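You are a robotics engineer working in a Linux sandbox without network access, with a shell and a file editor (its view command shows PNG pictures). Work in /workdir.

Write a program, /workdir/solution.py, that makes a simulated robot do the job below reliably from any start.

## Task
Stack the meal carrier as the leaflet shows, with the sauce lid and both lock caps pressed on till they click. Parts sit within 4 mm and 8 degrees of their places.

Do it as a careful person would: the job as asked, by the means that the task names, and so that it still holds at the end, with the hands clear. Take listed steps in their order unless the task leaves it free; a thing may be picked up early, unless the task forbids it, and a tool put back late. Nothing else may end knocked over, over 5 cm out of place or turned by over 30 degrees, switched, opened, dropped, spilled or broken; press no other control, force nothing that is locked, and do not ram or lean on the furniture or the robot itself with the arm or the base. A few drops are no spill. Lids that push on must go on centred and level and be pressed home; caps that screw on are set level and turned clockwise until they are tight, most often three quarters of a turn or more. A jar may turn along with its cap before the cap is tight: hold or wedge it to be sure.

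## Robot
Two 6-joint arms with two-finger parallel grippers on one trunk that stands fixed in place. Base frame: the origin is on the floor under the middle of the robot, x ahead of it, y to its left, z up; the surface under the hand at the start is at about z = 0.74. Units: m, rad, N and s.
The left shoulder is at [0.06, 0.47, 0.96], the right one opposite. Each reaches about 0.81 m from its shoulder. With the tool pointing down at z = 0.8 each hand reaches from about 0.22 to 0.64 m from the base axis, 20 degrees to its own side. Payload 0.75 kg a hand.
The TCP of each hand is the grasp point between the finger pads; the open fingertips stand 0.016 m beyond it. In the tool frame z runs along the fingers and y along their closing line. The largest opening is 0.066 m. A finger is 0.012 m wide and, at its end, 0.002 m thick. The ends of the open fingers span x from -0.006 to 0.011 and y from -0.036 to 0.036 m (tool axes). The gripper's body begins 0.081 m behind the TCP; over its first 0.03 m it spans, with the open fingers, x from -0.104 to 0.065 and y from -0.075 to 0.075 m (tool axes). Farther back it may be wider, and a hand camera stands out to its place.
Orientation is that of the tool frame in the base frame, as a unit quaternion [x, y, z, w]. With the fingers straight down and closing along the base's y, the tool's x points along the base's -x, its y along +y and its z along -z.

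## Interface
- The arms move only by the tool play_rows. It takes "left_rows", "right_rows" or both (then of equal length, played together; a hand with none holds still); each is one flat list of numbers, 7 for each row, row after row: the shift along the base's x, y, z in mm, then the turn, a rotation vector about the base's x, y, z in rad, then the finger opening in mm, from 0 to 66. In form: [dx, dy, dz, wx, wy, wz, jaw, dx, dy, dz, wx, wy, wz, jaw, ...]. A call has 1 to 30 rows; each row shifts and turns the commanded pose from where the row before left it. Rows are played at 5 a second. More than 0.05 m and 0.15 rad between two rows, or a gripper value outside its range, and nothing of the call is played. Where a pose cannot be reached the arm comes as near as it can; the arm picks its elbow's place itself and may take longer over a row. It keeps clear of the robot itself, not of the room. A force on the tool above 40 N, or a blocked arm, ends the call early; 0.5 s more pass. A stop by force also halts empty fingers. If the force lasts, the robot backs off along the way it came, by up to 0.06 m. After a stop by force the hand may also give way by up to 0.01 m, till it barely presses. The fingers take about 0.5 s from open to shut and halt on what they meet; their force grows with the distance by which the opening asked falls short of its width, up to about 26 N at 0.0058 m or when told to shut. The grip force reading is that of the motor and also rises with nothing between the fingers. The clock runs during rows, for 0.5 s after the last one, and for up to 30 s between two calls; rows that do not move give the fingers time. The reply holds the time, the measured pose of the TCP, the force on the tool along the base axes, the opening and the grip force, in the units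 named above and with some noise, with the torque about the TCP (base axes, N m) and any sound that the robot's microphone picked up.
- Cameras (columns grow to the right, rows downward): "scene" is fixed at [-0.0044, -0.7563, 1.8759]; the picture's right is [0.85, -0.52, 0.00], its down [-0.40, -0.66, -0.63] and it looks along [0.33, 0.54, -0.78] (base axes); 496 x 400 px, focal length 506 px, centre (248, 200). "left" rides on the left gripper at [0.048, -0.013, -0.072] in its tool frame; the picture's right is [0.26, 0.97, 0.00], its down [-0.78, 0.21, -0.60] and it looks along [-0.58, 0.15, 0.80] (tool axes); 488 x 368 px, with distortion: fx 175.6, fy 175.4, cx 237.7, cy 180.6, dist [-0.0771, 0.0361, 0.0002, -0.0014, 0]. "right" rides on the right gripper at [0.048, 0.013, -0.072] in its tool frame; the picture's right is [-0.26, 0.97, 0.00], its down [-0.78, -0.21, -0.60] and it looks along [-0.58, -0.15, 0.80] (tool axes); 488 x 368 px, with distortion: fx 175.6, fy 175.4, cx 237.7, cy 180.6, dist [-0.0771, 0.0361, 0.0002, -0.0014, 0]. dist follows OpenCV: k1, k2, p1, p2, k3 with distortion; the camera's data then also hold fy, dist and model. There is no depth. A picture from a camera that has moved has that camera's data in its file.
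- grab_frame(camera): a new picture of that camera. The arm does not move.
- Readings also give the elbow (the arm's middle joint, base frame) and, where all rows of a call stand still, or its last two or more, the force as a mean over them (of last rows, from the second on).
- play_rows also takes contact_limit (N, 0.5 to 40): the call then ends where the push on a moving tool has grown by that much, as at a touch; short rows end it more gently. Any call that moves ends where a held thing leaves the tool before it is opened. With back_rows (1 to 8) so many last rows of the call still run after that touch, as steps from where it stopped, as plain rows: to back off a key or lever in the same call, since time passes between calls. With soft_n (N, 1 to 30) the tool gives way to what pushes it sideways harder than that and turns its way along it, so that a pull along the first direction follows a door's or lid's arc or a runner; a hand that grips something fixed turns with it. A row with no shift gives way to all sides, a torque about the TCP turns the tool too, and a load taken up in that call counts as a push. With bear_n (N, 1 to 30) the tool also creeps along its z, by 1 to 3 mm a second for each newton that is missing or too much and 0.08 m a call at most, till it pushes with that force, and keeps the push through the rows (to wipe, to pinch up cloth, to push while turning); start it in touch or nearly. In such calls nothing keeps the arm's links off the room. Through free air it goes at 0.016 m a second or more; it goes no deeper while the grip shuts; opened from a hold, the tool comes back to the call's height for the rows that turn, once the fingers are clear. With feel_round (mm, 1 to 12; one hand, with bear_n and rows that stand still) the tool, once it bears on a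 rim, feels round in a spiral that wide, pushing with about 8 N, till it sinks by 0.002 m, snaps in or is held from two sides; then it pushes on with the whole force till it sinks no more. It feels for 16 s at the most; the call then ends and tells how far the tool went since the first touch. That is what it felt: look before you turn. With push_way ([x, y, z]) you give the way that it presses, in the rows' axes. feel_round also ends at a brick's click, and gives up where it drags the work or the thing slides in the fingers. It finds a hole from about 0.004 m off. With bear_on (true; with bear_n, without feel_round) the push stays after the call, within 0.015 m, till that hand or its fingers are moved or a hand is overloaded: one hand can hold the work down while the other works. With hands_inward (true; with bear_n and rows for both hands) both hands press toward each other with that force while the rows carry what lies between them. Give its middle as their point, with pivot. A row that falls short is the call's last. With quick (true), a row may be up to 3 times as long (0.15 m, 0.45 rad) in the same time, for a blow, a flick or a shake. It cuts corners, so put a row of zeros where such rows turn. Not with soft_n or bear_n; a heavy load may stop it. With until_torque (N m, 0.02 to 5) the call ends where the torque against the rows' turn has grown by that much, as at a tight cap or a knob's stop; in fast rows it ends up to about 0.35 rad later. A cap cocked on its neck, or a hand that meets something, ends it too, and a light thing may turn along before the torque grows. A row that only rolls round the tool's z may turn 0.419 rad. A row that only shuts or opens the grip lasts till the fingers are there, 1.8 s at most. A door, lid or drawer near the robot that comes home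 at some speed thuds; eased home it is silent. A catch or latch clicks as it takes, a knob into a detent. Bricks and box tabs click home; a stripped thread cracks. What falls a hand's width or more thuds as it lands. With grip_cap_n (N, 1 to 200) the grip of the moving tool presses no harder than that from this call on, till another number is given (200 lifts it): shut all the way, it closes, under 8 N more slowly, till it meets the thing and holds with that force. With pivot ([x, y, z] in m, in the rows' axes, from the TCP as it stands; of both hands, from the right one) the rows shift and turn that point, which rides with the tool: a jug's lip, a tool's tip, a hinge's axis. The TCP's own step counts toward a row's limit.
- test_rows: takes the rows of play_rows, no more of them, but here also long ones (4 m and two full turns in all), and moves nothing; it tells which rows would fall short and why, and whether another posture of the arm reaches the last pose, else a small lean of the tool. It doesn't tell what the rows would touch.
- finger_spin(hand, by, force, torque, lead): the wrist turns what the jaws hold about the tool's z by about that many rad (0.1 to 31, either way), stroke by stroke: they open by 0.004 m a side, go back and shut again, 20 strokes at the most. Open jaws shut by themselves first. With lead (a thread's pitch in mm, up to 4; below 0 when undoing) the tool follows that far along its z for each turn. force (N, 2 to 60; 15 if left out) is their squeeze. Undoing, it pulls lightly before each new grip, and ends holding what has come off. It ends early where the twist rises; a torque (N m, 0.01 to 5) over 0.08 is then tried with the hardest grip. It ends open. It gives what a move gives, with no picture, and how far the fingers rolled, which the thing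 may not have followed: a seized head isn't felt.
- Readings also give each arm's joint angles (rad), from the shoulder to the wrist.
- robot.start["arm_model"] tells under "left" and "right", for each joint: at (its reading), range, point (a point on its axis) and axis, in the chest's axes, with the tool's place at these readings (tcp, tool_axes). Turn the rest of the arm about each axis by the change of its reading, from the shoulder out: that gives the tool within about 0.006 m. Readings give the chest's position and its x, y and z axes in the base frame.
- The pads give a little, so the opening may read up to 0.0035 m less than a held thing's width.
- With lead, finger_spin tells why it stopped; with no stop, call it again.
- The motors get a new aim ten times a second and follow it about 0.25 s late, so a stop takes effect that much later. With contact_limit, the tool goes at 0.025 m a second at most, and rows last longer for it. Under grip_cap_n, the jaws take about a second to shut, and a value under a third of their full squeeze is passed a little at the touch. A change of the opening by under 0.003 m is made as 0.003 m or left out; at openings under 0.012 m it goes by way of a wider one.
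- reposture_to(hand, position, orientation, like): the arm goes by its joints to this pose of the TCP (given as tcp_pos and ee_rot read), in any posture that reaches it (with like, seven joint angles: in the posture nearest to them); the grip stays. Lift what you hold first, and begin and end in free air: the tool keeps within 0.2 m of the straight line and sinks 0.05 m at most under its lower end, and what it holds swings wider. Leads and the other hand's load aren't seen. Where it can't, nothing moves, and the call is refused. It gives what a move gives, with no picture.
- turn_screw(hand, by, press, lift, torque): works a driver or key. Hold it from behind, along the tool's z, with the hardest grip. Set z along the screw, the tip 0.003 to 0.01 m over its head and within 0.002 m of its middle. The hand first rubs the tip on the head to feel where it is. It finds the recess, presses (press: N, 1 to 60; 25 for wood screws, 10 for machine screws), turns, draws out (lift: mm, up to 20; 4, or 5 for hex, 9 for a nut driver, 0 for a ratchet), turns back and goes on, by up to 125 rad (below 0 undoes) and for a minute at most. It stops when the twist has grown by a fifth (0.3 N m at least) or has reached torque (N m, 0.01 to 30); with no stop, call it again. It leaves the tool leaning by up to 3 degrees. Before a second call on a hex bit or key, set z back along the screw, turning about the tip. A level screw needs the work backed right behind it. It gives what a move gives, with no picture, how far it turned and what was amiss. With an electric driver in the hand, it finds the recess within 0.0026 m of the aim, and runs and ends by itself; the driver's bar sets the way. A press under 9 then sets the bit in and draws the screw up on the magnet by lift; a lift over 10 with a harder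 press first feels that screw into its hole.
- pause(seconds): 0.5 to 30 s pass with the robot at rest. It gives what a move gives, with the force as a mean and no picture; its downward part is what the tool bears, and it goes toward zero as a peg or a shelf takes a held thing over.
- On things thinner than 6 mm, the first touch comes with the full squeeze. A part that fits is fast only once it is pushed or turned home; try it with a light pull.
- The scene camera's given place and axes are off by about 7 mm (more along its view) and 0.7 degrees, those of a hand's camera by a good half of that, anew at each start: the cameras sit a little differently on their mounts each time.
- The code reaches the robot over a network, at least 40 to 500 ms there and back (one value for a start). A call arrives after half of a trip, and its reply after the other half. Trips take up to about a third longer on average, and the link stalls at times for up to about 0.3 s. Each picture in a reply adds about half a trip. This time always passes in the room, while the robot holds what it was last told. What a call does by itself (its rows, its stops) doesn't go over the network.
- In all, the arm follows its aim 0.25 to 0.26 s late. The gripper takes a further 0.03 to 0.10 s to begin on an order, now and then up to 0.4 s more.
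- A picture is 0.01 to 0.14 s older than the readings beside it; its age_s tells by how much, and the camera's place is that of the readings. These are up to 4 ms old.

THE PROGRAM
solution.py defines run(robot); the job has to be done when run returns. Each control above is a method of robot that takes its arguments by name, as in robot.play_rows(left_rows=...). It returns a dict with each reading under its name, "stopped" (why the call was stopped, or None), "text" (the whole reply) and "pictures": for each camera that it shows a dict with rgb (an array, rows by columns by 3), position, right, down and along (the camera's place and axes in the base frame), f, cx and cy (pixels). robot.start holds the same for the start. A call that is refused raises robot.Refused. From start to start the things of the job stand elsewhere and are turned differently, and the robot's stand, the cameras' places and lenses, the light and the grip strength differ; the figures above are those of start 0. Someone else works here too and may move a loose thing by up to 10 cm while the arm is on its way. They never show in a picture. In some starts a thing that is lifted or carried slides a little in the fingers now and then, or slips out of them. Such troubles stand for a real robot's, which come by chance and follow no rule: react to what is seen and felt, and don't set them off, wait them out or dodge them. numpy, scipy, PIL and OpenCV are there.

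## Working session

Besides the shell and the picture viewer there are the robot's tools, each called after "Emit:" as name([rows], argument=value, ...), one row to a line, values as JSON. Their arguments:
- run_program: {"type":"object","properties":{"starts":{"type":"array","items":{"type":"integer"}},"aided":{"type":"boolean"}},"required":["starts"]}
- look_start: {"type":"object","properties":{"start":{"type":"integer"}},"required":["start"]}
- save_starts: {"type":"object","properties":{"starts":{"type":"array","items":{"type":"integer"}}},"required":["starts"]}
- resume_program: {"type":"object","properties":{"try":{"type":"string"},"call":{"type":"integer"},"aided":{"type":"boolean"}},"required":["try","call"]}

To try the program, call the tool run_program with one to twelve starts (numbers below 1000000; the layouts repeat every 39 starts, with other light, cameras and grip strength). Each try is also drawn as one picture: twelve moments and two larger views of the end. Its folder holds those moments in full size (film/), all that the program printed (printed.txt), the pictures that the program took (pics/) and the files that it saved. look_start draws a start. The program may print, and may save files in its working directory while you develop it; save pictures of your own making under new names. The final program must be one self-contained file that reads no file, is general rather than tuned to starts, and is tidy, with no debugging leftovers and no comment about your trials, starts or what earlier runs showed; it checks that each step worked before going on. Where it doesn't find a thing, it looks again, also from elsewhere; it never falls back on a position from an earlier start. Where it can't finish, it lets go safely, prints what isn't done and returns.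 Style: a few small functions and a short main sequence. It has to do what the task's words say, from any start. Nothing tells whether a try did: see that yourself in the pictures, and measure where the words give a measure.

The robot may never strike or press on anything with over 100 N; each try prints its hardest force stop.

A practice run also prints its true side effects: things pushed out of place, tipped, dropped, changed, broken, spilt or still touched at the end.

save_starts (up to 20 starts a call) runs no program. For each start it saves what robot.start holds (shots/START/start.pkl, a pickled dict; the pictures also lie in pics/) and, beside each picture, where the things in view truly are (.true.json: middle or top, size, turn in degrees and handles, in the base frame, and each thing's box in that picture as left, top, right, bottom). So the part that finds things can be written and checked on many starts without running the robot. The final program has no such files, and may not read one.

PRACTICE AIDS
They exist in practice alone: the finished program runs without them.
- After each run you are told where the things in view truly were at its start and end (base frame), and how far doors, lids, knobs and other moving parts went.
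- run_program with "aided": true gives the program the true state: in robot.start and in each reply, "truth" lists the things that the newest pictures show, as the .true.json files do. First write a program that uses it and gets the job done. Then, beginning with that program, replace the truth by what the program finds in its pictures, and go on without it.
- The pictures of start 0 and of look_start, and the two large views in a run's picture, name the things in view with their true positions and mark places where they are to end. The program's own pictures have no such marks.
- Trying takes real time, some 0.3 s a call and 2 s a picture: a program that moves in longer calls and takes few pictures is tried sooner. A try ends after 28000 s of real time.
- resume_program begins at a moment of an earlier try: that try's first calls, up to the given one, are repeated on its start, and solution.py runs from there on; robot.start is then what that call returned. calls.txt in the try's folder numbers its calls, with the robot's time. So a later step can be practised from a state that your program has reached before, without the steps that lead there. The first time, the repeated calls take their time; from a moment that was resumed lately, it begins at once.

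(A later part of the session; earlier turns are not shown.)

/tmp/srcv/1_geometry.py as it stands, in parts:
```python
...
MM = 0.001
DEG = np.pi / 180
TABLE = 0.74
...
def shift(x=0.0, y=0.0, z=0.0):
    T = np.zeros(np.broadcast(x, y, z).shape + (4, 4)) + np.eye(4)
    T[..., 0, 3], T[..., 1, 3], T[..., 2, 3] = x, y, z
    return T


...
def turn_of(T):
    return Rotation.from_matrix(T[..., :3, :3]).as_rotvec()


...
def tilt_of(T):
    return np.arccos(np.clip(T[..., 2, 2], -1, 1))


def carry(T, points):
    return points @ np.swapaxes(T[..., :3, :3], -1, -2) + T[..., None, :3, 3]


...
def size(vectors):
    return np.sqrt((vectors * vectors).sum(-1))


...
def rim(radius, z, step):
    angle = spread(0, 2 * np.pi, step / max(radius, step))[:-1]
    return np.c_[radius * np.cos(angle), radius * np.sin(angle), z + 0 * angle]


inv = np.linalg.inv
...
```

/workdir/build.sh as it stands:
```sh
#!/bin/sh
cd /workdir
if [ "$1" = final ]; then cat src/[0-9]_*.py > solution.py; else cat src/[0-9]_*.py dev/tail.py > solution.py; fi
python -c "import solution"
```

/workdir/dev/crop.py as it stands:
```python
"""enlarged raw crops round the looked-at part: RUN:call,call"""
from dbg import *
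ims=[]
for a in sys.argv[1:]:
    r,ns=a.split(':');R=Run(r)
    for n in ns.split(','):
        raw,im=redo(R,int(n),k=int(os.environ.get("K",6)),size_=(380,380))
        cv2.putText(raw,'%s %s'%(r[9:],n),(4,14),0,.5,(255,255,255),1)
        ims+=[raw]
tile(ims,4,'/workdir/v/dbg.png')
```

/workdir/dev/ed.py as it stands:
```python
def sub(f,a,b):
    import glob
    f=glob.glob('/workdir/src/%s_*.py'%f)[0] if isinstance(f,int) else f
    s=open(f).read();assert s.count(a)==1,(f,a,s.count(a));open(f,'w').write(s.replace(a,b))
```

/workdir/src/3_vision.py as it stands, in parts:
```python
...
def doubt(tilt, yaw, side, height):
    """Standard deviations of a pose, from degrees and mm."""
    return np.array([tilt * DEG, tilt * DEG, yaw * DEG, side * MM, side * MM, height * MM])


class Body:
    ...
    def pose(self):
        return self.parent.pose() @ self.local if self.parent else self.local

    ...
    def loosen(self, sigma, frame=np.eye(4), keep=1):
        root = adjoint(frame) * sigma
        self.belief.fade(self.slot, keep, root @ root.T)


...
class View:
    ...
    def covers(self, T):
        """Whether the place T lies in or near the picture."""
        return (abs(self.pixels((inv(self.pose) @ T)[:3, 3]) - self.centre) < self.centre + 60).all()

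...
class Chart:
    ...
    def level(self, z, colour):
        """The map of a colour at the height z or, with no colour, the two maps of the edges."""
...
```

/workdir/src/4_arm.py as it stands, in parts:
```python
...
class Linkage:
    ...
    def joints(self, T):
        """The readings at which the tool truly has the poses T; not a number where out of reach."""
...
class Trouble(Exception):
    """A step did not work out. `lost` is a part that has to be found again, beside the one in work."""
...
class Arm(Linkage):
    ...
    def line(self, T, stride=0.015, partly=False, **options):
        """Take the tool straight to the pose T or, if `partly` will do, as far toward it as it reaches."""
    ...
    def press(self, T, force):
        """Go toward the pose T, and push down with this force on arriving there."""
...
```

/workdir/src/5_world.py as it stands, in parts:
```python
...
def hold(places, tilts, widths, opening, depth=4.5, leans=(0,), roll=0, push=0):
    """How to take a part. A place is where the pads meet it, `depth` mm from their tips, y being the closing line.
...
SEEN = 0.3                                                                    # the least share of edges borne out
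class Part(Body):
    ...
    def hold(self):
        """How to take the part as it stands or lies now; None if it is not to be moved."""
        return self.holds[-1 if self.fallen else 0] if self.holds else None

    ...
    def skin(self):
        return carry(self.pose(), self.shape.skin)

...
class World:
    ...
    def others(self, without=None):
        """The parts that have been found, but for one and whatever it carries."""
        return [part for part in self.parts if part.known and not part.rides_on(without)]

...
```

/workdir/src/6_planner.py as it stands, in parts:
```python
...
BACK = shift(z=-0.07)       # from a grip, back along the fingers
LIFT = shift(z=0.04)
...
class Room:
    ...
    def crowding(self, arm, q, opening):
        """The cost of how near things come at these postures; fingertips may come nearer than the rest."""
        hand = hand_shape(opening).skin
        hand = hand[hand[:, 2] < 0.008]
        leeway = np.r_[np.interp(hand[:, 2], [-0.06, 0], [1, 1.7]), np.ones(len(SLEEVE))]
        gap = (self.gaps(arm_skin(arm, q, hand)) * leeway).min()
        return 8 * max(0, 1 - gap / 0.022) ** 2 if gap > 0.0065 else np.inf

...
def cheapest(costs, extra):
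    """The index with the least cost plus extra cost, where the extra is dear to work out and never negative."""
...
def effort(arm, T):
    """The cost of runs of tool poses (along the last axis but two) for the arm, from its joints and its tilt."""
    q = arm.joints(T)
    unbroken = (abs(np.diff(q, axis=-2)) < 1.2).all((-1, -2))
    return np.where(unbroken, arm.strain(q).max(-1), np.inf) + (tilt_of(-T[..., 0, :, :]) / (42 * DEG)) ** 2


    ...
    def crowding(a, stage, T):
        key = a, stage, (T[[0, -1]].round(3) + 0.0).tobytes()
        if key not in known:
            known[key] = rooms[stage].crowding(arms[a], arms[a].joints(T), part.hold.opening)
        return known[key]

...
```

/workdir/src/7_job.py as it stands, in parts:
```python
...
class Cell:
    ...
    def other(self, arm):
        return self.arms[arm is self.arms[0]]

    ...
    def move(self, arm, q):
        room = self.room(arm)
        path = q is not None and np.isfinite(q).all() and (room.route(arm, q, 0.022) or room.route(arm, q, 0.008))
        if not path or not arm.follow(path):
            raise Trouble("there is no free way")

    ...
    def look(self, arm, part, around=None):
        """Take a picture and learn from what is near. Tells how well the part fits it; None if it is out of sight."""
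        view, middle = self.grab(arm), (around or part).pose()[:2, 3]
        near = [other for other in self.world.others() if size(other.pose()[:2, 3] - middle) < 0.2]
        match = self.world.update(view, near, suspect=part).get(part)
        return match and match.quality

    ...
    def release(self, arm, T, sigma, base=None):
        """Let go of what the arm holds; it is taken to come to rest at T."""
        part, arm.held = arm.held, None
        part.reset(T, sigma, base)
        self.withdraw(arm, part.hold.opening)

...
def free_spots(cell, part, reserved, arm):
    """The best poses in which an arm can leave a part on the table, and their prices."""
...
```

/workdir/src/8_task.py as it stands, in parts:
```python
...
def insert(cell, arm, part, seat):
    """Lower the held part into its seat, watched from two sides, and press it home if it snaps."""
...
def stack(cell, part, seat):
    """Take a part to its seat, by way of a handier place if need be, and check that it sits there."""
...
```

```bash
cd /workdir; cp -r src old/src_v9; cat > /tmp/e.py <<'E'
import sys; sys.path.insert(0,'/workdir/dev')
from ed import sub
sub(5,'''    def polish(self, shape''','''    def boarded(self, part, points):
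        """For each of these places round a part, 1 if it is over the board and 0 if not."""
        return sum((other.covers(points) for other in self.others(part) if other.name == "board"), 0 * points[..., 0])

    def polish(self, shape''')
sub(5,'''        ring = T[:3, 3] + rim(part.radius + 0.012, 0, 0.01)
        boarded = sum(other.covers(ring).mean() for other in self.others(part) if other.name == "board")
''','''        boarded = self.boarded(part, T[:3, 3] + rim(part.radius + 0.012, 0, 0.01)).mean()
''')
sub(6,'''    taking = np.array([effort(arm, takes) + size(turn_of(leans)) / (2 * DEG) + cocked for arm in arms])
''','''    tips = carry(part.pose() @ grips, np.array([[2.5, side * part.hold.opening, 16] for side in (-0.5, 0.5)]) * MM)
    astride = np.ptp(world.boarded(part, tips), axis=1)[:, None]     # fingers on two levels can flip a flat part
    taking = np.array([effort(arm, takes) + size(turn_of(leans)) / (2 * DEG) + cocked + 4 * astride for arm in arms])
''')
sub(7,'''        part.loosen(part.doubt(0.3, 2, 3, 0.3))
''','''        part.loosen(part.doubt(0.3, 2, 3, 0.3))
        planned = part.pose()
''')
sub(7,'''            if quality is not None and quality < SEEN or off > 0.007 + 0.2 * back:
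''','''            tipped = tilt_of(part.pose() @ inv(planned)) > 7 * DEG
            if quality is not None and quality < SEEN or off > 0.007 + 0.2 * back or tipped:
''')
sub(7,'''        """Raise the held part clear of what stands close round it."""''','''        """Raise the held part off the table and clear of what stands close round it."""''')
sub(7,'''        height = round_it[:, 2].max(initial=0) + 0.007 - skin[:, 2].min()
        arm.line(shift(z=max(height, LIFT[2, 3])) @ arm.pose(), 0.01)
''','''        low = skin[:, 2].min()
        height = max(round_it[:, 2].max(initial=0) + 0.007 - low, min(TABLE + 0.06 - low, LIFT[2, 3]))
        if height > 0:
            arm.line(shift(z=height) @ arm.pose(), 0.01)
''')
sub(7,'''        """Leave the held part at a free place on the table, clear of the reserved points."""
        part, room = arm.held, self.room(arm)
        spots, prices = free_spots(self, part, reserved, arm)
        tools = spots @ inv(part.local)
        tools = np.stack([LIFT @ tools, tools, tools @ BACK], axis=1)
        best = cheapest(prices + effort(arm, tools),
                        lambda i: room.crowding(arm, arm.joints(tools[i]), part.hold.opening))
        if best is None:
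            raise Trouble("there is no place to set it down")
        self.move(arm, arm.joints(tools[best][0]))
        self.look(arm, part)
        arm.line(spots[best] @ inv(part.local), 0.01, contact_limit=20)
        arm.press(spots[best] @ inv(part.local), 1)
        self.release(arm, spots[best], part.doubt(0.1, 4, 4, 0.2))
''','''        """Leave the held part at a free place on the table, clear of the reserved points."""
        part = arm.held
        spot, gap = self.landing(arm, reserved)
        self.move(arm, arm.joints(LIFT @ gap @ spot @ inv(part.local)))
        self.look(arm, part)
        arm.line(gap @ spot @ inv(part.local), 0.01, contact_limit=20)
        arm.press(gap @ spot @ inv(part.local), 1)
        self.release(arm, spot, part.doubt(0.1, 4, 4, 0.2))
''')
sub(7,'''    def set_down(self''','''    def landing(self, arm, reserved):
        """Where to leave the held part, and how far short of the table if the hand needs the room."""
        part, room = arm.held, self.room(arm)
        spots, prices = free_spots(self, part, reserved, arm)
        for gap in shift(z=np.array([0, 3, 7, 14, 25]) * MM):
            tools = gap @ spots @ inv(part.local)
            tools = np.stack([LIFT @ tools, tools, tools @ BACK], axis=1)
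            best = cheapest(prices + effort(arm, tools),
                            lambda i: room.crowding(arm, arm.joints(tools[i]), part.hold.opening))
            if best is not None:
                return spots[best], gap
        raise Trouble("there is no place to set it down")

    def set_down(self''')
sub(8,'''        if not level(part) or part.name == "lock cap":    # from afar, a lying cap looks much like a standing one
''','''        if part.small or not level(part):    # it takes a close look to tell how a small part rests
''')
E
python /tmp/e.py; ./build.sh; K=3 python dev/crop.py 036_start333:286,290,321,325,329,334,339,314
```

```text
6_start333 286 sauce lid 0.5218763820845271 (array([ 0.1,  0.4, -6.2]), 0, 164)
6_start333 290 sauce lid 0.39553271683278646 (array([-0. , -0.6, -6.2]), 0, 164)
6_start333 321 sauce lid 0.4062791615350972 (array([-2.7,  3.2, -0.4]), 0, 180)
6_start333 325 sauce lid 0.5838374217051355 (array([ 2.1,  1.8, -2.6]), 8, 180)
6_start333 329 sauce lid 0.5193796405228877 (array([ 2.3,  1. , -3.7]), 7, 179)
6_start333 334 sauce lid 0.5813366899277679 (array([ 3.4,  3.6, -1.9]), 1, 173)
6_start333 339 sauce lid 0.23856193154040128 (array([ 4.6,  2.8, -2. ]), 0, 175)
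6_start333 314 sauce lid 0.4067895551440915 (array([ 0.2,  4. , -0.3]), 0, 180)
```

View /workdir/v/dbg.png

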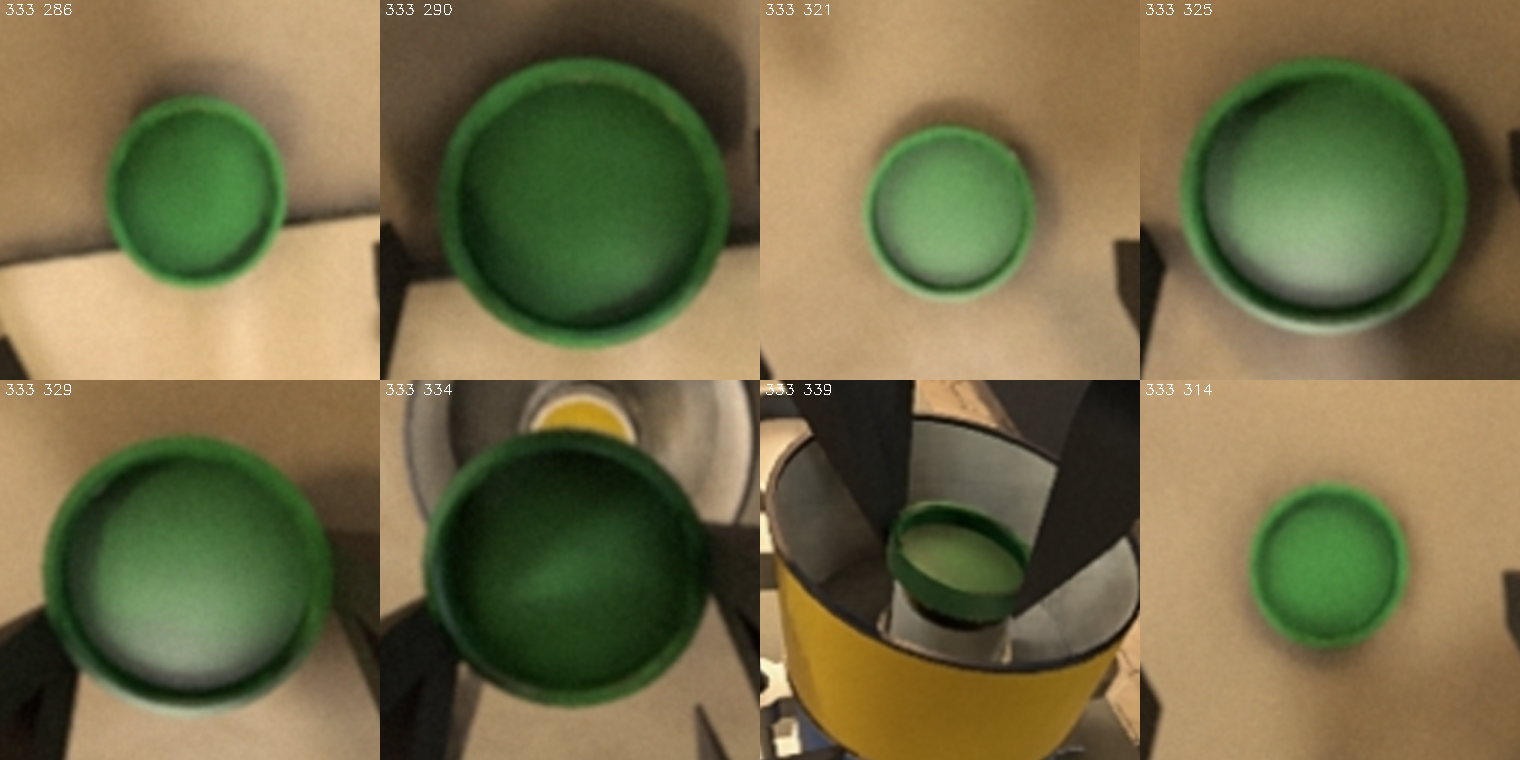

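```bash
cd /workdir && wc -l src/*.py && awk 'length>120{print FILENAME": "FNR}' src/*.py; ls runs 2>/dev/null | tail -5; ls
```

```text
  157 src/1_geometry.py
  158 src/2_shapes.py
  309 src/3_vision.py
  191 src/4_arm.py
  267 src/5_world.py
  171 src/6_planner.py
  304 src/7_job.py
  317 src/8_task.py
 1874 total
036_start330
036_start331
036_start332
036_start333
036_start343
build.sh
data
dev
old
pics
runs
shots
solution.py
src
start0
tab.py
tab2.py
tab3.py
v
view.py
```

```bash
cd /workdir && cat src/7_job.py src/8_task.py
```

```text
# ---------------------------------------------------------------- looking, taking and setting down

# Right-hand poses that together show the whole table: x, y, z, bearing, tilt, roll. The first is the place of rest.
SURVEY = [(0.30, -0.44, 1.05, 10, 0, 0), (0.50, -0.50, 1.05, -10, 22, 10), (0.42, -0.36, 1.06, 15, 0, -85),
          (0.50, -0.22, 1.05, 5, 20, -10), (0.37, -0.16, 1.05, 25, 48, 0), (0.40, -0.12, 1.04, 80, 18, 0),
          (0.29, -0.14, 1.04, -10, 5, 0), (0.42, -0.38, 1.07, -15, -8, 10)]
WORKPLACE = np.array([0.318, 0.0])     # where both hands reach over the frame's rods
WORK_AREA = rim(0.135, TABLE, 0.01) + [*WORKPLACE, 0]
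OFFERS = np.array([shift(*place) @ about(2, yaw * DEG) for yaw in range(0, 360, 20)     # from hand to hand
                   for place in corners((0.28, 0.36, 0.44), spread(-0.24, 0.24, 0.09), (0.97, 1.03))])


def survey_posture(arm, x, y, z, bearing, tilt, roll):
    return arm.joints(shift(x, y * arm.sign, z) @ about(2, bearing * arm.sign * DEG)
                      @ about(1, np.pi - tilt * DEG) @ about(2, roll * arm.sign * DEG))


class Cell:
    """The two arms and what they know of the table."""

    def __init__(self, robot):
        self.robot, self.world, self.arms = robot, World(), []
        self.arms += [Arm(robot, self.world.belief, side, self.arms) for side in ("left", "right")]
        self.bounds = None      # corners of an area that is sure to be table

    def other(self, arm):
        return self.arms[arm is self.arms[0]]

    def room(self, arm, *clouds):
        other = self.other(arm)
        return Room([part.skin() for part in self.world.others(arm.held)]
                    + [arm_skin(other, other.q, loaded_hand(other)), *clouds])

    def move(self, arm, q):
        room = self.room(arm)
        path = q is not None and np.isfinite(q).all() and (room.route(arm, q, 0.022) or room.route(arm, q, 0.008))
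        if not path or not arm.follow(path):
            raise Trouble("there is no free way")

    def park(self, arm):
        q = survey_posture(arm, *SURVEY[0])
        if size(q - arm.q) > 0.15:
            self.move(arm, q)

    def grab(self, arm):
        other = self.other(arm)
        picture = self.robot.grab_frame(camera=arm.side)["pictures"][arm.side]
        return View(arm, picture, [(hand_shape(round(other.width / MM)), other.pose())])

    def look(self, arm, part, around=None):
        """Take a picture and learn from what is near. Tells how well the part fits it; None if it is out of sight."""
        view, middle = self.grab(arm), (around or part).pose()[:2, 3]
        near = [other for other in self.world.others() if size(other.pose()[:2, 3] - middle) < 0.2]
        match = self.world.update(view, near, suspect=part).get(part)
        return match and match.quality

    def sweep(self, arm):
        """Pictures from all of the arm's survey poses."""
        views = []
        for place in SURVEY:
            arm.follow([survey_posture(arm, *place)])
            views.append(self.grab(arm))
        arm.follow([survey_posture(arm, *SURVEY[0])])
        return views

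    def survey(self):
        """Calibrate the arms and find all parts."""
        for arm in self.arms:
            T = shift(x=-0.02, z=max(0, 1.04 - arm.pose()[2, 3])) @ arm.pose()
            wrist = T[:3, 3] - HAND * T[:3, 2] - arm.shoulder
            arm.line(shift(*wrist * min(0, 0.59 / size(wrist) - 1)) @ T, 0.03)
            arm.follow([survey_posture(arm, *SURVEY[0])])
        views = [view for arm in self.arms for view in self.sweep(arm)]
        start = self.world.belief.cov.copy()
        self.world.calibrate(views)
        chart = Chart(views)
        for part in self.world.parts:
            for sighting in [] if part.parent else self.world.search(part, chart)[:1]:
                if sighting.rating > 0.2:
                    self.world.enter(part, sighting.pose)
        self.world.replay(views, start)
        for part in self.world.parts:
            if not part.known and part.hold:
                self.find(part)
        outlines = np.vstack([part.skin() for part in self.world.others() if part.name != "leaflet"])[:, :2]
        self.bounds = outlines.min(0), outlines.max(0)

    def view_of(self, points, ranges, shun, part):
        """A picture of some points, in a list, taken by the nearest free hand that can get a sight of them."""
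        for arm in sorted(self.arms, key=lambda arm: size(arm.shoulder - points[0])):
            if not arm.held:
                self.park(self.other(arm))
                arm.jaw = 66
                q = vantage(arm, self.room(arm), points, self.world.screens(part), ranges, shun)
                with contextlib.suppress(Trouble):
                    self.move(arm, q)
                    view = self.grab(arm)
                    self.world.update(view, self.world.others(part))
                    return [view]
        return []

    def examine(self, part, T):
        """The best sightings of a part round the pose T, in close pictures from two sides."""
        points = carry(T, part.shape.skin[::20])
        ranges = [0.13 + np.ptp(points, axis=0).max() * 0.9, 0.24, 0.33]
        views = self.view_of(points, ranges, (), part)
        for eye in [view.pose[:3, 3] for view in views]:
            views += self.view_of(points, ranges, [eye, np.r_[2 * points.mean(0)[:2] - eye[:2], eye[2]]], part)
        return self.world.search(part, Chart(views, T[:2, 3] - 0.19, T[:2, 3] + 0.19))

    def scan(self, part):
        """The best sightings of a part on the whole table, in pictures taken at other places each time."""
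        places = np.array(corners((0.33, 0.56), (0.42, 0.14, -0.14, -0.42), [TABLE])) + DICE.normal(0, 0.02, (8, 3))
        views = [view for place in sorted(places, key=lambda place: place[1])
                 for view in self.view_of(place[None], [0.3, 0.36], [place + DICE.normal(size=3)], part)]
        return self.world.search(part, Chart(views))

    def sightings(self, part):
        """Sightings from close by: first round the part's last place, which is favoured, then all over the table."""
        def at(T, sightings):
            return [sighting for sighting in sightings if size(sighting.pose[:2, 3] - T[:2, 3]) < 0.035]

        for sighting in self.examine(part, part.pose())[:2] if part.known else ():
            favoured = sighting._replace(rating=1.3 * sighting.rating)
            yield from at(part.pose(), [favoured]) or at(sighting.pose, self.examine(part, sighting.pose))
        for sighting in self.scan(part)[:3]:
            yield from at(sighting.pose, self.examine(part, sighting.pose))

    def find(self, part):
        """Look for a part again."""
        if part.parent and part.parent.name == "board":
            self.find(part.parent)
        best = Sighting(0, None, [])
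        for sighting in self.sightings(part):
            best = sighting if sighting.rating > best.rating else best
            if best.rating > SEEN:
                break
        if best.rating < 0.2:
            raise Trouble(f"the {part.name} is nowhere to be seen", part)
        self.world.enter(part, best.pose)
        for view in best.views:
            self.world.update(view, [part])

    def approach(self, arm, part, reach):
        """Bring the open fingers round the part in stages, looking at each."""
        self.move(arm, arm.joints(part.pose() @ reach @ BACK))
        part.loosen(part.doubt(0.3, 2, 3, 0.3))
        planned = part.pose()
        for back, onward in ((0.07, 0.032), (0.032, 0.002), (0.002, None)):
            quality = self.look(arm, part)
            off = size((inv(arm.pose()) @ part.pose() @ reach)[:3, 3] - [0, 0, back])
            tipped = tilt_of(part.pose() @ inv(planned)) > 7 * DEG
            if quality is not None and quality < SEEN or off > 0.007 + 0.2 * back or tipped:
                arm.line(arm.pose() @ BACK @ shift(z=back), partly=True)
                raise Trouble("it is not where it was")
            if onward:
                arm.line(part.pose() @ reach @ shift(z=-onward), contact_limit=20)
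        arm.home_in(part.pose() @ reach, 0.0011)

    def pick(self, part, plan):
        """Take hold of a part where it lies, or take it over from the other hand."""
        arm, other, hold = plan.arm, self.other(plan.arm), part.hold
        if not other.held:
            self.park(other)
        arm.jaw = hold.opening
        self.approach(arm, part, plan.reach)
        if hold.push:
            arm.press(part.pose() @ plan.reach, hold.push)
        arm.grip(0)
        if not hold.widths[0] < arm.width / MM < hold.widths[1]:
            self.withdraw(arm, hold.opening)
            raise Trouble("the fingers missed it")
        slip = inv(hold.pads) @ inv(arm.pose()) @ part.pose() @ plan.grip @ hold.pads
        slip = pose(slip[:3, 3] * [1, 0, 1], turn_of(slip) * [0, 1, 0])
        part.reset(arm.pose() @ hold.pads @ slip @ inv(plan.grip @ hold.pads),
                   SLIDE * [1.5, 0.5, 3 if part.shape.turns else 1, 0.6, 1, 0.6], arm, plan.grip @ hold.pads)
        arm.held = part
        if other.held:
            other.held = None
            self.withdraw(other, 66)

    def raise_clear(self, arm):
        """Raise the held part off the table and clear of what stands close round it."""
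        skin = arm.held.skin()
        round_it = np.vstack([other.skin() for other in self.world.others(arm.held)])
        round_it = round_it[cKDTree(skin[:, :2]).query(round_it[:, :2], distance_upper_bound=0.01)[0] < 0.01]
        low = skin[:, 2].min()
        height = max(round_it[:, 2].max(initial=0) + 0.007 - low, min(TABLE + 0.06 - low, LIFT[2, 3]))
        if height > 0:
            arm.line(shift(z=height) @ arm.pose(), 0.01)

    def lift(self, arm):
        self.raise_clear(arm)
        if (self.look(arm, arm.held) or 0) < SEEN:
            raise Trouble("it is not held as it should be")

    def withdraw(self, arm, opening):
        arm.grip(opening)
        arm.line(arm.pose() @ BACK, partly=True)

    def release(self, arm, T, sigma, base=None):
        """Let go of what the arm holds; it is taken to come to rest at T."""
        part, arm.held = arm.held, None
        part.reset(T, sigma, base)
        self.withdraw(arm, part.hold.opening)

    def landing(self, arm, reserved):
        """Where to leave the held part, and how far short of the table if the hand needs the room."""
        part, room = arm.held, self.room(arm)
        spots, prices = free_spots(self, part, reserved, arm)
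        for gap in shift(z=np.array([0, 3, 7, 14, 25]) * MM):
            tools = gap @ spots @ inv(part.local)
            tools = np.stack([LIFT @ tools, tools, tools @ BACK], axis=1)
            best = cheapest(prices + effort(arm, tools),
                            lambda i: room.crowding(arm, arm.joints(tools[i]), part.hold.opening))
            if best is not None:
                return spots[best], gap
        raise Trouble("there is no place to set it down")

    def set_down(self, arm, reserved=WORK_AREA):
        """Leave the held part at a free place on the table, clear of the reserved points."""
        part = arm.held
        spot, gap = self.landing(arm, reserved)
        self.move(arm, arm.joints(LIFT @ gap @ spot @ inv(part.local)))
        self.look(arm, part)
        arm.line(gap @ spot @ inv(part.local), 0.01, contact_limit=20)
        arm.press(gap @ spot @ inv(part.local), 1)
        self.release(arm, spot, part.doubt(0.1, 4, 4, 0.2))
        if (self.look(arm, part) or 0) < SEEN:
            self.find(part)

    def plan_aside(self, part, reserved=WORK_AREA):
        spots, prices = map(np.concatenate, zip(*(free_spots(self, part, reserved, arm) for arm in self.arms)))
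        return choose(self.arms, self.world, part, np.stack([LIFT @ spots, spots], axis=1), prices[:, None])

    def put_aside(self, part, reserved=WORK_AREA):
        """Take a part to a free place on the table where it is easy to pick up."""
        plan = self.plan_aside(part, reserved)
        if not plan:
            raise Trouble("it cannot be reached")
        self.pick(part, plan)
        self.lift(plan.arm)
        self.set_down(plan.arm, reserved)

    def offer(self, part):
        """Take up a plate that lies flat by its edges and hold it upright for the other hand, if that can be done."""
        takes = OFFERS[:, None] @ part.holds[0].grips
        for arm in sorted(self.arms, key=lambda arm: size(arm.shoulder - part.pose()[:3, 3])):
            prices = effort(self.other(arm), np.stack([takes, takes @ BACK, LIFT @ takes], axis=2)).min(1)
            plan = choose([arm], self.world, part, OFFERS[:, None], prices[:, None])
            if plan:
                self.pick(part, plan)
                self.lift(arm)
                self.move(arm, arm.joints(OFFERS[plan.course] @ inv(part.local)))
                part.loosen(SLIDE, inv(part.local) @ part.hold.pads)
                self.look(arm, part)
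                return True
        return False

    def free_hands(self):
        """Set down whatever is held, and open a hand that has lost its load."""
        for arm in self.arms:
            if arm.held:
                self.raise_clear(arm)
                self.set_down(arm)
            elif arm.jaw == 0:
                self.withdraw(arm, 30)

    def retire(self):
        """End with both hands empty and clear, as far as that can be done."""
        for step in [self.free_hands] * 2 + [functools.partial(self.park, arm) for arm in self.arms * 2]:
            with contextlib.suppress(Trouble):
                step()


# Tilts at which to leave a fallen part, and their prices: so that it stands up, lies handier, or falls on its side.
TIPPED = {"lock cap": [(16, 0), (90, 15), (112, 25)], "handle": [(29, 0), (-29, 0), (96, 15), (-96, 15)],
          "divider": [(0, 0), (90, 15), (-90, 15)]}


def free_spots(cell, part, reserved, arm):
    """The best poses in which an arm can leave a part on the table, and their prices."""
    taken = cKDTree(np.vstack([other.skin() for other in cell.world.others(part)] + [reserved])[:, :2])
    low, high = np.maximum(cell.bounds[0] + 0.04, [0.25, -0.46]), np.minimum(cell.bounds[1] - 0.04, [0.62, 0.55])
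    places = np.array(corners(spread(low[0], high[0], 0.02), spread(low[1], high[1], 0.02), [TABLE]))
    to_work, to_shoulder, to_part = (size(places[:, :2] - p[:2]) for p in (WORKPLACE, arm.shoulder, part.pose()[:, 3]))
    places = places[(to_work > 0.135) & (to_shoulder < 0.575) & (to_part > 0.03)]
    yaws = np.arange(0, 180, 30 if part.shape.turns else 180) * DEG
    spots = (shift(*places.T)[:, None] @ about(2, yaws)).reshape(-1, 4, 4)
    outline = part.shape.skin[::len(part.shape.skin) // 80 + 1]
    gaps = taken.query(carry(spots, outline)[..., :2], distance_upper_bound=0.07)[0].min(1).clip(None, 0.07)
    reach = size(spots[:, :2, 3] - arm.shoulder[:2])
    prices = 10 * (1 - gaps / 0.07) ** 2 + ((reach - 0.42) / 0.15) ** 2 + 3 * size(spots[:, :2, 3] - part.pose()[:2, 3])
< truncated lines 296-304 >
...ots[best, None] @ ways).reshape(-1, 4, 4), (prices[best, None] + extras).ravel()


# ---------------------------------------------------------------- the frame

ROD, ROD_TOP = 0.071, 0.938


def off_workplace(T):
    """How far frame poses lie from the workplace, as a share of what is allowed."""
    return size(T[..., :2, 3] - WORKPLACE) / 0.03


def drags(frame):
    """Courses on which the frame trails behind a rod to the workplace, or half way, and which rod leads (0 or 1)."""
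    courses, rods = [], []
    for rod in (0, 1):
        start = frame.pose() @ about(2, rod * np.pi)
        grip = (start @ shift(x=ROD))[:3, 3]
        ways = np.array(corners(spread(0.22, 0.44, 0.011), spread(-0.12, 0.12, 0.011), [grip[2]])) - grip
        ways = ways[:, None] * np.linspace(0, 1, 13)[:, None]
        heading = np.arctan2(ways[:, -1:, 1], ways[:, -1:, 0])
        skew = 2 * np.arctan(np.tan((yaw_of(start) - heading) / 2) * np.exp(-size(ways) / 0.16))
        T = shift(*np.moveaxis(grip + ways, -1, 0)) @ about(2, heading + skew) @ shift(x=-ROD) @ about(2, rod * np.pi)
        T = T[(off_workplace(T[:, -1]) < 0.55) & (abs(skew[:, 0]) < 125 * DEG)]
        courses += [T[:, ::2], T[:, :7]]
        rods += [rod] * 2 * len(T)
    return np.concatenate(courses), np.array(rods)


def blockers(world, frame, course):
    """The parts in the way of the frame on a course, and the ground that it needs."""
    foot = frame.shape.skin[frame.shape.skin[:, 2] < 0.001][::5]
    ground = carry(course, foot).reshape(-1, 3)
    tree = cKDTree(ground[:, :2])
    return [part for part in world.others(frame)
            if part.hold and tree.query(part.skin()[::5, :2], distance_upper_bound=0.02)[0].min() < 0.02], ground


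def plan_drag(cell, frame):
    """The best plan to drag the frame and its course; (None, None) if its rods cannot be reached."""
    courses, rods = drags(frame)
    left = off_workplace(courses[:, -1])
    prices = 3 * (np.array([len(blockers(cell.world, frame, course)[0]) for course in courses]) + left + (left > 0.55))
    fitting = rods[:, None] == (frame.hold.grips[:, 0, 3] < 0)
    plan = choose(cell.arms, cell.world, frame, courses, np.where(fitting, prices[:, None], np.inf))
    return plan, courses[plan.course] if plan else None


def drag(cell, frame, plan, course):
    cell.pick(frame, plan)
    for T in course:
        plan.arm.line(shift(z=0.016) @ T @ plan.grip, 0.012, touching=True, rest=0)
    plan.arm.line(course[-1] @ plan.grip, 0.008, touching=True)
    cell.release(plan.arm, course[-1], frame.doubt(0.1, 10, 10, 0.2))
    cell.find(frame)


def bring_frame(cell, frame):
    """Drag the frame to the workplace if it is not there and can be reached, first clearing its way."""
    leeway = 2 if any(part.parent is frame for part in cell.world.parts) else 1
    for _ in range(12):
        plan, course = plan_drag(cell, frame) if off_workplace(frame.pose()) > leeway else (None, None)
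        if not plan:
            return
        parts, ground = blockers(cell.world, frame, course)
        if parts:
            attempt(cell, Cell.put_aside, parts[0], np.vstack([ground, WORK_AREA]))
        else:
            drag(cell, frame, plan, course)


# ---------------------------------------------------------------- stacking

Seat = namedtuple("Seat", "base local entry snaps")
SEATED = (0.2, 0.6, 0.8, 0.3)     # the play of a part in its seat: tilt, turn, sideways, height
# For each go at a seat: how much to allow for the arm's last sideways drift, and how much to aim off at random.
TRIES = [(0, 0), (0, 0), (1, 0), (0, 1), (0.7, 1), (0, 1)]


def seat(base, height, entry, x=0, yaw=0, snaps=False):
    """A part's place on another, and from how far above it is lowered in; in mm and degrees."""
    return Seat(base, shift(x * MM, 0, height * MM) @ about(2, yaw * DEG), entry * MM, snaps)


def hover(seat):
    """How far above its seat a part is clear of the rods."""
    return max(seat.entry + 0.015, ROD_TOP + 0.007 - (seat.base.pose() @ seat.local)[2, 3])


def astray(part, T, rise):
    """Whether the part is away from the pose T, or any point of it is off by more than `rise` in height."""
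    error = inv(T) @ part.pose()
    yaw = np.sin(yaw_of(error)) * bool(part.shape.turns)
    heights = (carry(error, part.shape.skin) - part.shape.skin)[:, 2]
    return size(error[:2, 3]) > 0.004 or abs(error[2, 3]) > 0.0035 or abs(heights).max() > rise or abs(yaw) > 0.1


def inspect(cell, part, base, arms, touched=False):
    """Look at a held part and at the stack; both may have shifted, the more so if they have touched."""
    pads = inv(part.local) @ part.hold.pads
    part.loosen(SLIDE * (1.2 if touched else 0.5), pads)
    part.loosen(np.eye(6)[0] * part.hold.roll * touched, shift(*pads[:3, 3]))
    pile = [other for other in cell.world.others() if other.root() is base.root()]
    for other in pile:
        other.quality = 0
        if base.rides_on(other):
            other.loosen(other.doubt(0, 0.3, 0.3, 0) * (2 if touched else 1) * (0.5 if other.parent else 1))
    seen = max(cell.look(arm, part, base) or 0 for arm in arms)
    if 0 < max(other.quality for other in pile) < 0.25:
        raise Trouble("the frame is not where it was", base.root())
    return seen


def post_watcher(cell, arm, part, tool, seat):
    """Bring the other hand's camera to where it sees the part go in, out of the working arm's way."""
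    watcher, hand = cell.other(arm), loaded_hand(arm)
    postures = arm.joints(np.array([tool(height) for height in spread(hover(seat), 0, 0.04)] + [tool(0) @ BACK]))
    postures = np.vstack([postures, np.linspace(arm.q, postures[0], 6)])
    swept = arm_skin(arm, postures[np.isfinite(postures).all(1)], hand).reshape(-1, 3)
    points = carry(tool(seat.entry - 0.01) @ part.local, part.shape.edges[::4, :3])
    screens = [(hand_shape(round(arm.width / MM)), tool(seat.entry))]
    screens += [(other.shape, other.pose()) for other in cell.world.others(part) if other.pose()[2, 3] > 0.743]
    watcher.jaw = 66
    q = vantage(watcher, cell.room(watcher, swept), points, screens, [0.17, 0.2, 0.23, 0.27],
                [(tool(seat.entry) @ arm.camera.local)[:3, 3]])
    with contextlib.suppress(Trouble):
        cell.move(watcher, q)
    return watcher


def line_up(cell, arm, part, tool, seat):
    """Make sure that the stack is still there, hold the part over its seat, and post the other hand to watch."""
    inspect(cell, part, seat.base, [post_watcher(cell, arm, part, tool, seat)])
    cell.move(arm, arm.joints(tool(hover(seat))))
    watcher = post_watcher(cell, arm, part, tool, seat)
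    if inspect(cell, part, seat.base, [arm, watcher]) < SEEN:
        raise Trouble("it is not held as it should be")
    arm.line(tool(hover(seat)))
    return watcher


def insert(cell, arm, part, seat):
    """Lower the held part into its seat, watched from two sides, and press it home if it snaps."""
    def goal(height):
        return shift(z=height) @ seat.base.pose() @ seat.local

    def tool(height):
        return goal(height) @ offset @ inv(part.local)

    offset, drift = np.eye(4), np.zeros(2)
    watcher = line_up(cell, arm, part, tool, seat)
    depth = seat.entry - 0.026 if seat.entry > 0.04 else 0
    for allowance, jitter in TRIES:
        offset = shift(*-allowance * drift) @ twist(jitter * DICE.uniform(-1, 1, 6) * part.doubt(0, 1.5, 1.2, 0))
        arm.line(tool(seat.entry), contact_limit=22)
        inspect(cell, part, seat.base, [arm, watcher])
        arm.home_in(tool(seat.entry), 0.0006)
        arm.heard = ""
        arm.line(tool(depth + 0.002), 0.005, touching=True, contact_limit=22)
        arm.press(tool(depth), 2)
        drift = (inv(goal(depth) @ offset) @ part.pose())[:2, 3].clip(-0.0015, 0.0015)
        inspect(cell, part, seat.base, [arm, watcher], touched=True)
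        if "snap" not in arm.heard and astray(part, goal(depth), 0.011):
            continue
        offset = np.eye(4)
        if depth:
            arm.line(tool(0.003), 0.01, touching=True, contact_limit=22)
            arm.press(tool(0), 2)
        for force in (7, 10, 13, 16):
            if seat.snaps and "snap" not in arm.heard:
                arm.press(tool(0), force)
        part.snapped = "snap" in arm.heard
        if part.snapped or not seat.snaps:
            arm.press(tool(0), 0)
            cell.release(arm, goal(0), part.doubt(*SEATED), seat.base)
            return watcher
    raise Trouble("it does not go in")


def sits(part, seat):
    return part.snapped if seat.snaps else not astray(part, seat.base.pose() @ seat.local, 0.005)


def assume_seated(part, seat):
    part.reset(seat.base.pose() @ seat.local, part.doubt(*SEATED), seat.base)


def level(part):
    """Whether a part stands straight enough to go to its seat in one grip; a wall is straightened by the pads."""
    return tilt_of(part.pose()) < (25 if part.hold.widths[1] < 8 else 5) * DEG


def make_handier(cell, part):
    """Offer an awkward part to the other hand, or move it, or else move the loose part that is next to it."""
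    if part.hold.push and cell.offer(part):
        return
    tree = cKDTree(part.skin())
    loose = [other for other in cell.world.others(part) if other.hold and not other.parent and other.name != "frame"]
    gaps = [tree.query(other.skin()[::5])[0].min() for other in loose]
    if min(gaps, default=1) > 0.07 or cell.plan_aside(part):
        cell.put_aside(part)
    else:
        attempt(cell, Cell.put_aside, loose[np.argmin(gaps)], np.vstack([WORK_AREA, part.skin()]))


def stack(cell, part, seat):
    """Take a part to its seat, by way of a handier place if need be, and check that it sits there."""
    if sits(part, seat):
        return assume_seated(part, seat)
    attempt(cell, bring_frame, seat.base.root())
    turns = about(2, np.arange(0, 360, 180 if part.shape.turns else 15) * DEG)
    seats = seat.base.pose() @ seat.local @ turns
    courses = shift(z=np.array([hover(seat), seat.entry, 0])) @ seats[:, None]
    for moves_left in range(3, -1, -1):
        if part.small or not level(part):    # it takes a close look to tell how a small part rests
            cell.find(part)
        plan = level(part) and choose(cell.arms, cell.world, part, courses)
        if plan:
            break
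        if not moves_left:
            raise Trouble("no grip suits its place")
        make_handier(cell, part)
    cell.pick(part, plan)
    cell.lift(plan.arm)
    seat = seat._replace(local=seat.local @ turns[plan.course])
    watcher = insert(cell, plan.arm, part, seat)
    seen = max(cell.look(arm, part) or 0 for arm in (plan.arm, watcher))
    if not sits(part, seat) or seen < 0.25 and not seat.snaps:
        assume_seated(part, seat)
        raise Trouble("it does not seem to sit right")


def attempt(cell, action, part, *arguments):
    """Try an action on a part a few times; after each mishap free the hands and find the part again."""
    lost = None
    for _ in range(5):
        try:
            if lost:
                cell.free_hands()
                cell.find(lost)
            return action(cell, part, *arguments)
        except Trouble as trouble:
            print(f"{part.name}: {trouble}")
            lost = trouble.lost or part
    raise Trouble(f"gave up on the {part.name}")


def all_round(height):
    return shift(z=height * MM) @ about(2, np.arange(0, 180, 15) * DEG)


def either_way(*values):
    return tuple(sign * value for value in values for sign in (-1, 1))


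LEANING = (0,) + either_way(15, 25, 33, 39, 43, 47)     # tilts of the hand


def add_pot(world, colour):
    """A pot is taken by its wall, away from its ears and from the slots for the divider."""
    bearings = np.array(either_way(20, 32) if colour == "blue" else either_way(5, 18, 32))
    walls = about(2, np.r_[bearings, 180 + bearings] * DEG) @ shift(0, 0.0563, 0.0395)
    return world.add(colour + " pot", pot_shape(colour), 60, hold(walls, (0,) + either_way(12, 25), (0.7, 6), 26))


def add_divider(world):
    """The divider starts in its rack on the board. It is taken by its faces or, if it lies flat, by its edges."""
    board = world.add("board", board_shape(), 0)
    top = shift(np.array([-0.015, 0, 0.015]), 0, 0.0255)
    edges = np.array([shift(x * MM, 0, 0.017) @ about(0, t * DEG) for x in either_way(22, 40) for t in (-90, 90)])
    standing = hold(top, LEANING[:7], (0.7, 6), 26, leans=(0,) + either_way(7, 14, 21))
    flat = hold(edges, LEANING[:9], (29, 37), 46, depth=1.6, push=3)
    divider = world.add("divider", divider_shape(), 5, standing, flat)
    divider.reset(shift(0, 0.05, 0.009), divider.doubt(0.5, 0.5, 1, 0.2), board)
    return divider


def add_handle(world):
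    """The handle is taken by its bar; on its side, also by its plate."""
    standing = hold(shift(z=[0.0352]), LEANING, (12, 20), 44, depth=9, roll=5)
    places = shift(np.array([0, -0.052, 0.052]), 0, np.array([0.0352, 0.0035, 0.0035]))
    sides = np.concatenate([places @ about(0, tilt * DEG) for tilt in either_way(83, 96, 108)])
    return world.add("handle", handle_shape(), 15, standing, hold(sides, LEANING, (3, 20), 26))


def list_parts(world):
    """Enter the parts, those that are easiest to find first. Gives the leaflet's steps."""
    world.add("leaflet", leaflet_shape(), 0)
    blue, yellow, red = (add_pot(world, colour) for colour in ("blue", "yellow", "red"))
    lids = [world.add("lid", lid_shape(), 60, hold(all_round(11), LEANING, (13, 21), 44)) for _ in range(3)]
    rods = np.concatenate([shift(x) @ all_round(125) for x in (ROD, -ROD)])
    frame = world.add("frame", frame_shape(), 62, hold(rods, (45, 60), (0.7, 7), 44, depth=34))
    divider, handle = add_divider(world), add_handle(world)
    tub_shape = puck_shape(20, 28, "yellow").circle(18, 28)
    tub = world.add("sauce tub", tub_shape, 22, hold(all_round(19), LEANING, (34, 42), 62))
    sauce_lid = world.add("sauce lid", puck_shape(23.4, 9.4, "green"), 25, hold(all_round(7.5), LEANING, (41, 49), 66))
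    any_way = hold(all_round(13.5), LEANING + either_way(55, 65, 78, 90, 110, 145), (14, 22), 38)
    caps = [world.add("lock cap", cap_shape(), 15, any_way) for _ in range(2)]
    return [
        (blue, seat(frame, 5, 163)), (divider, seat(blue, 3, 57, yaw=90)), (lids[0], seat(blue, 41, 20)),
        (yellow, seat(frame, 62, 106)), (tub, seat(yellow, 3, 13)), (sauce_lid, seat(tub, 22.4, 10, snaps=True)),
        (lids[1], seat(yellow, 41, 20)), (red, seat(frame, 119, 49)), (lids[2], seat(red, 41, 20)),
        (handle, seat(frame, 176, 29)),
        (caps[0], seat(frame, 185, 18, x=71, snaps=True)), (caps[1], seat(frame, 185, 18, x=-71, snaps=True))]


def run(robot):
    cell = Cell(robot)
    steps = list_parts(cell.world)
    try:
        cell.survey()
        while steps:
            attempt(cell, stack, *steps[0])
            steps.pop(0)
    except Trouble as trouble:
        print(f"Stopped: {trouble}. Not stacked: {', '.join(part.name for part, _ in steps)}.")
    cell.retire()
```

```bash
cd /workdir && cat build.sh && ./build.sh && time python dev/plan.py "[21,31,11]" 2>&1 | tail -50
```

```text
#!/bin/sh
cd /workdir
if [ "$1" = final ]; then cat src/[0-9]_*.py > solution.py; else cat src/[0-9]_*.py dev/tail.py > solution.py; fi
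python -c "import solution"
21 ( han:l15 ) fra:r45 pot:l12 div:r15 lid:r25 pot:l0 st:r0 sl:r0 lid:r0 pot:l0 lid:r15 han:l15 cap:r15 cap:r15 sim 611 pics 165 cpu 40
31 ( han:l0 ) ( st:l0 ) fra:r45 pot:l12 div:r15 lid:r0 pot:l0 st:l0 ( sl:r15 ) sl:r0 lid:r25 pot:l0 lid:r15 han:l15 cap:r43 cap:r15 sim 653 pics 177 cpu 58
11 ( han:l0 ) ( st:l15 ) fra:l60 pot:l25 div:r15 lid:r25 pot:l0 st:l0 sl:r0 lid:r25 pot:l0 lid:r15 han:l15 cap:r33 cap:r25 sim 622 pics 171 cpu 37
real	2m16.683s
user	2m14.061s
sys	0m0.593s
```

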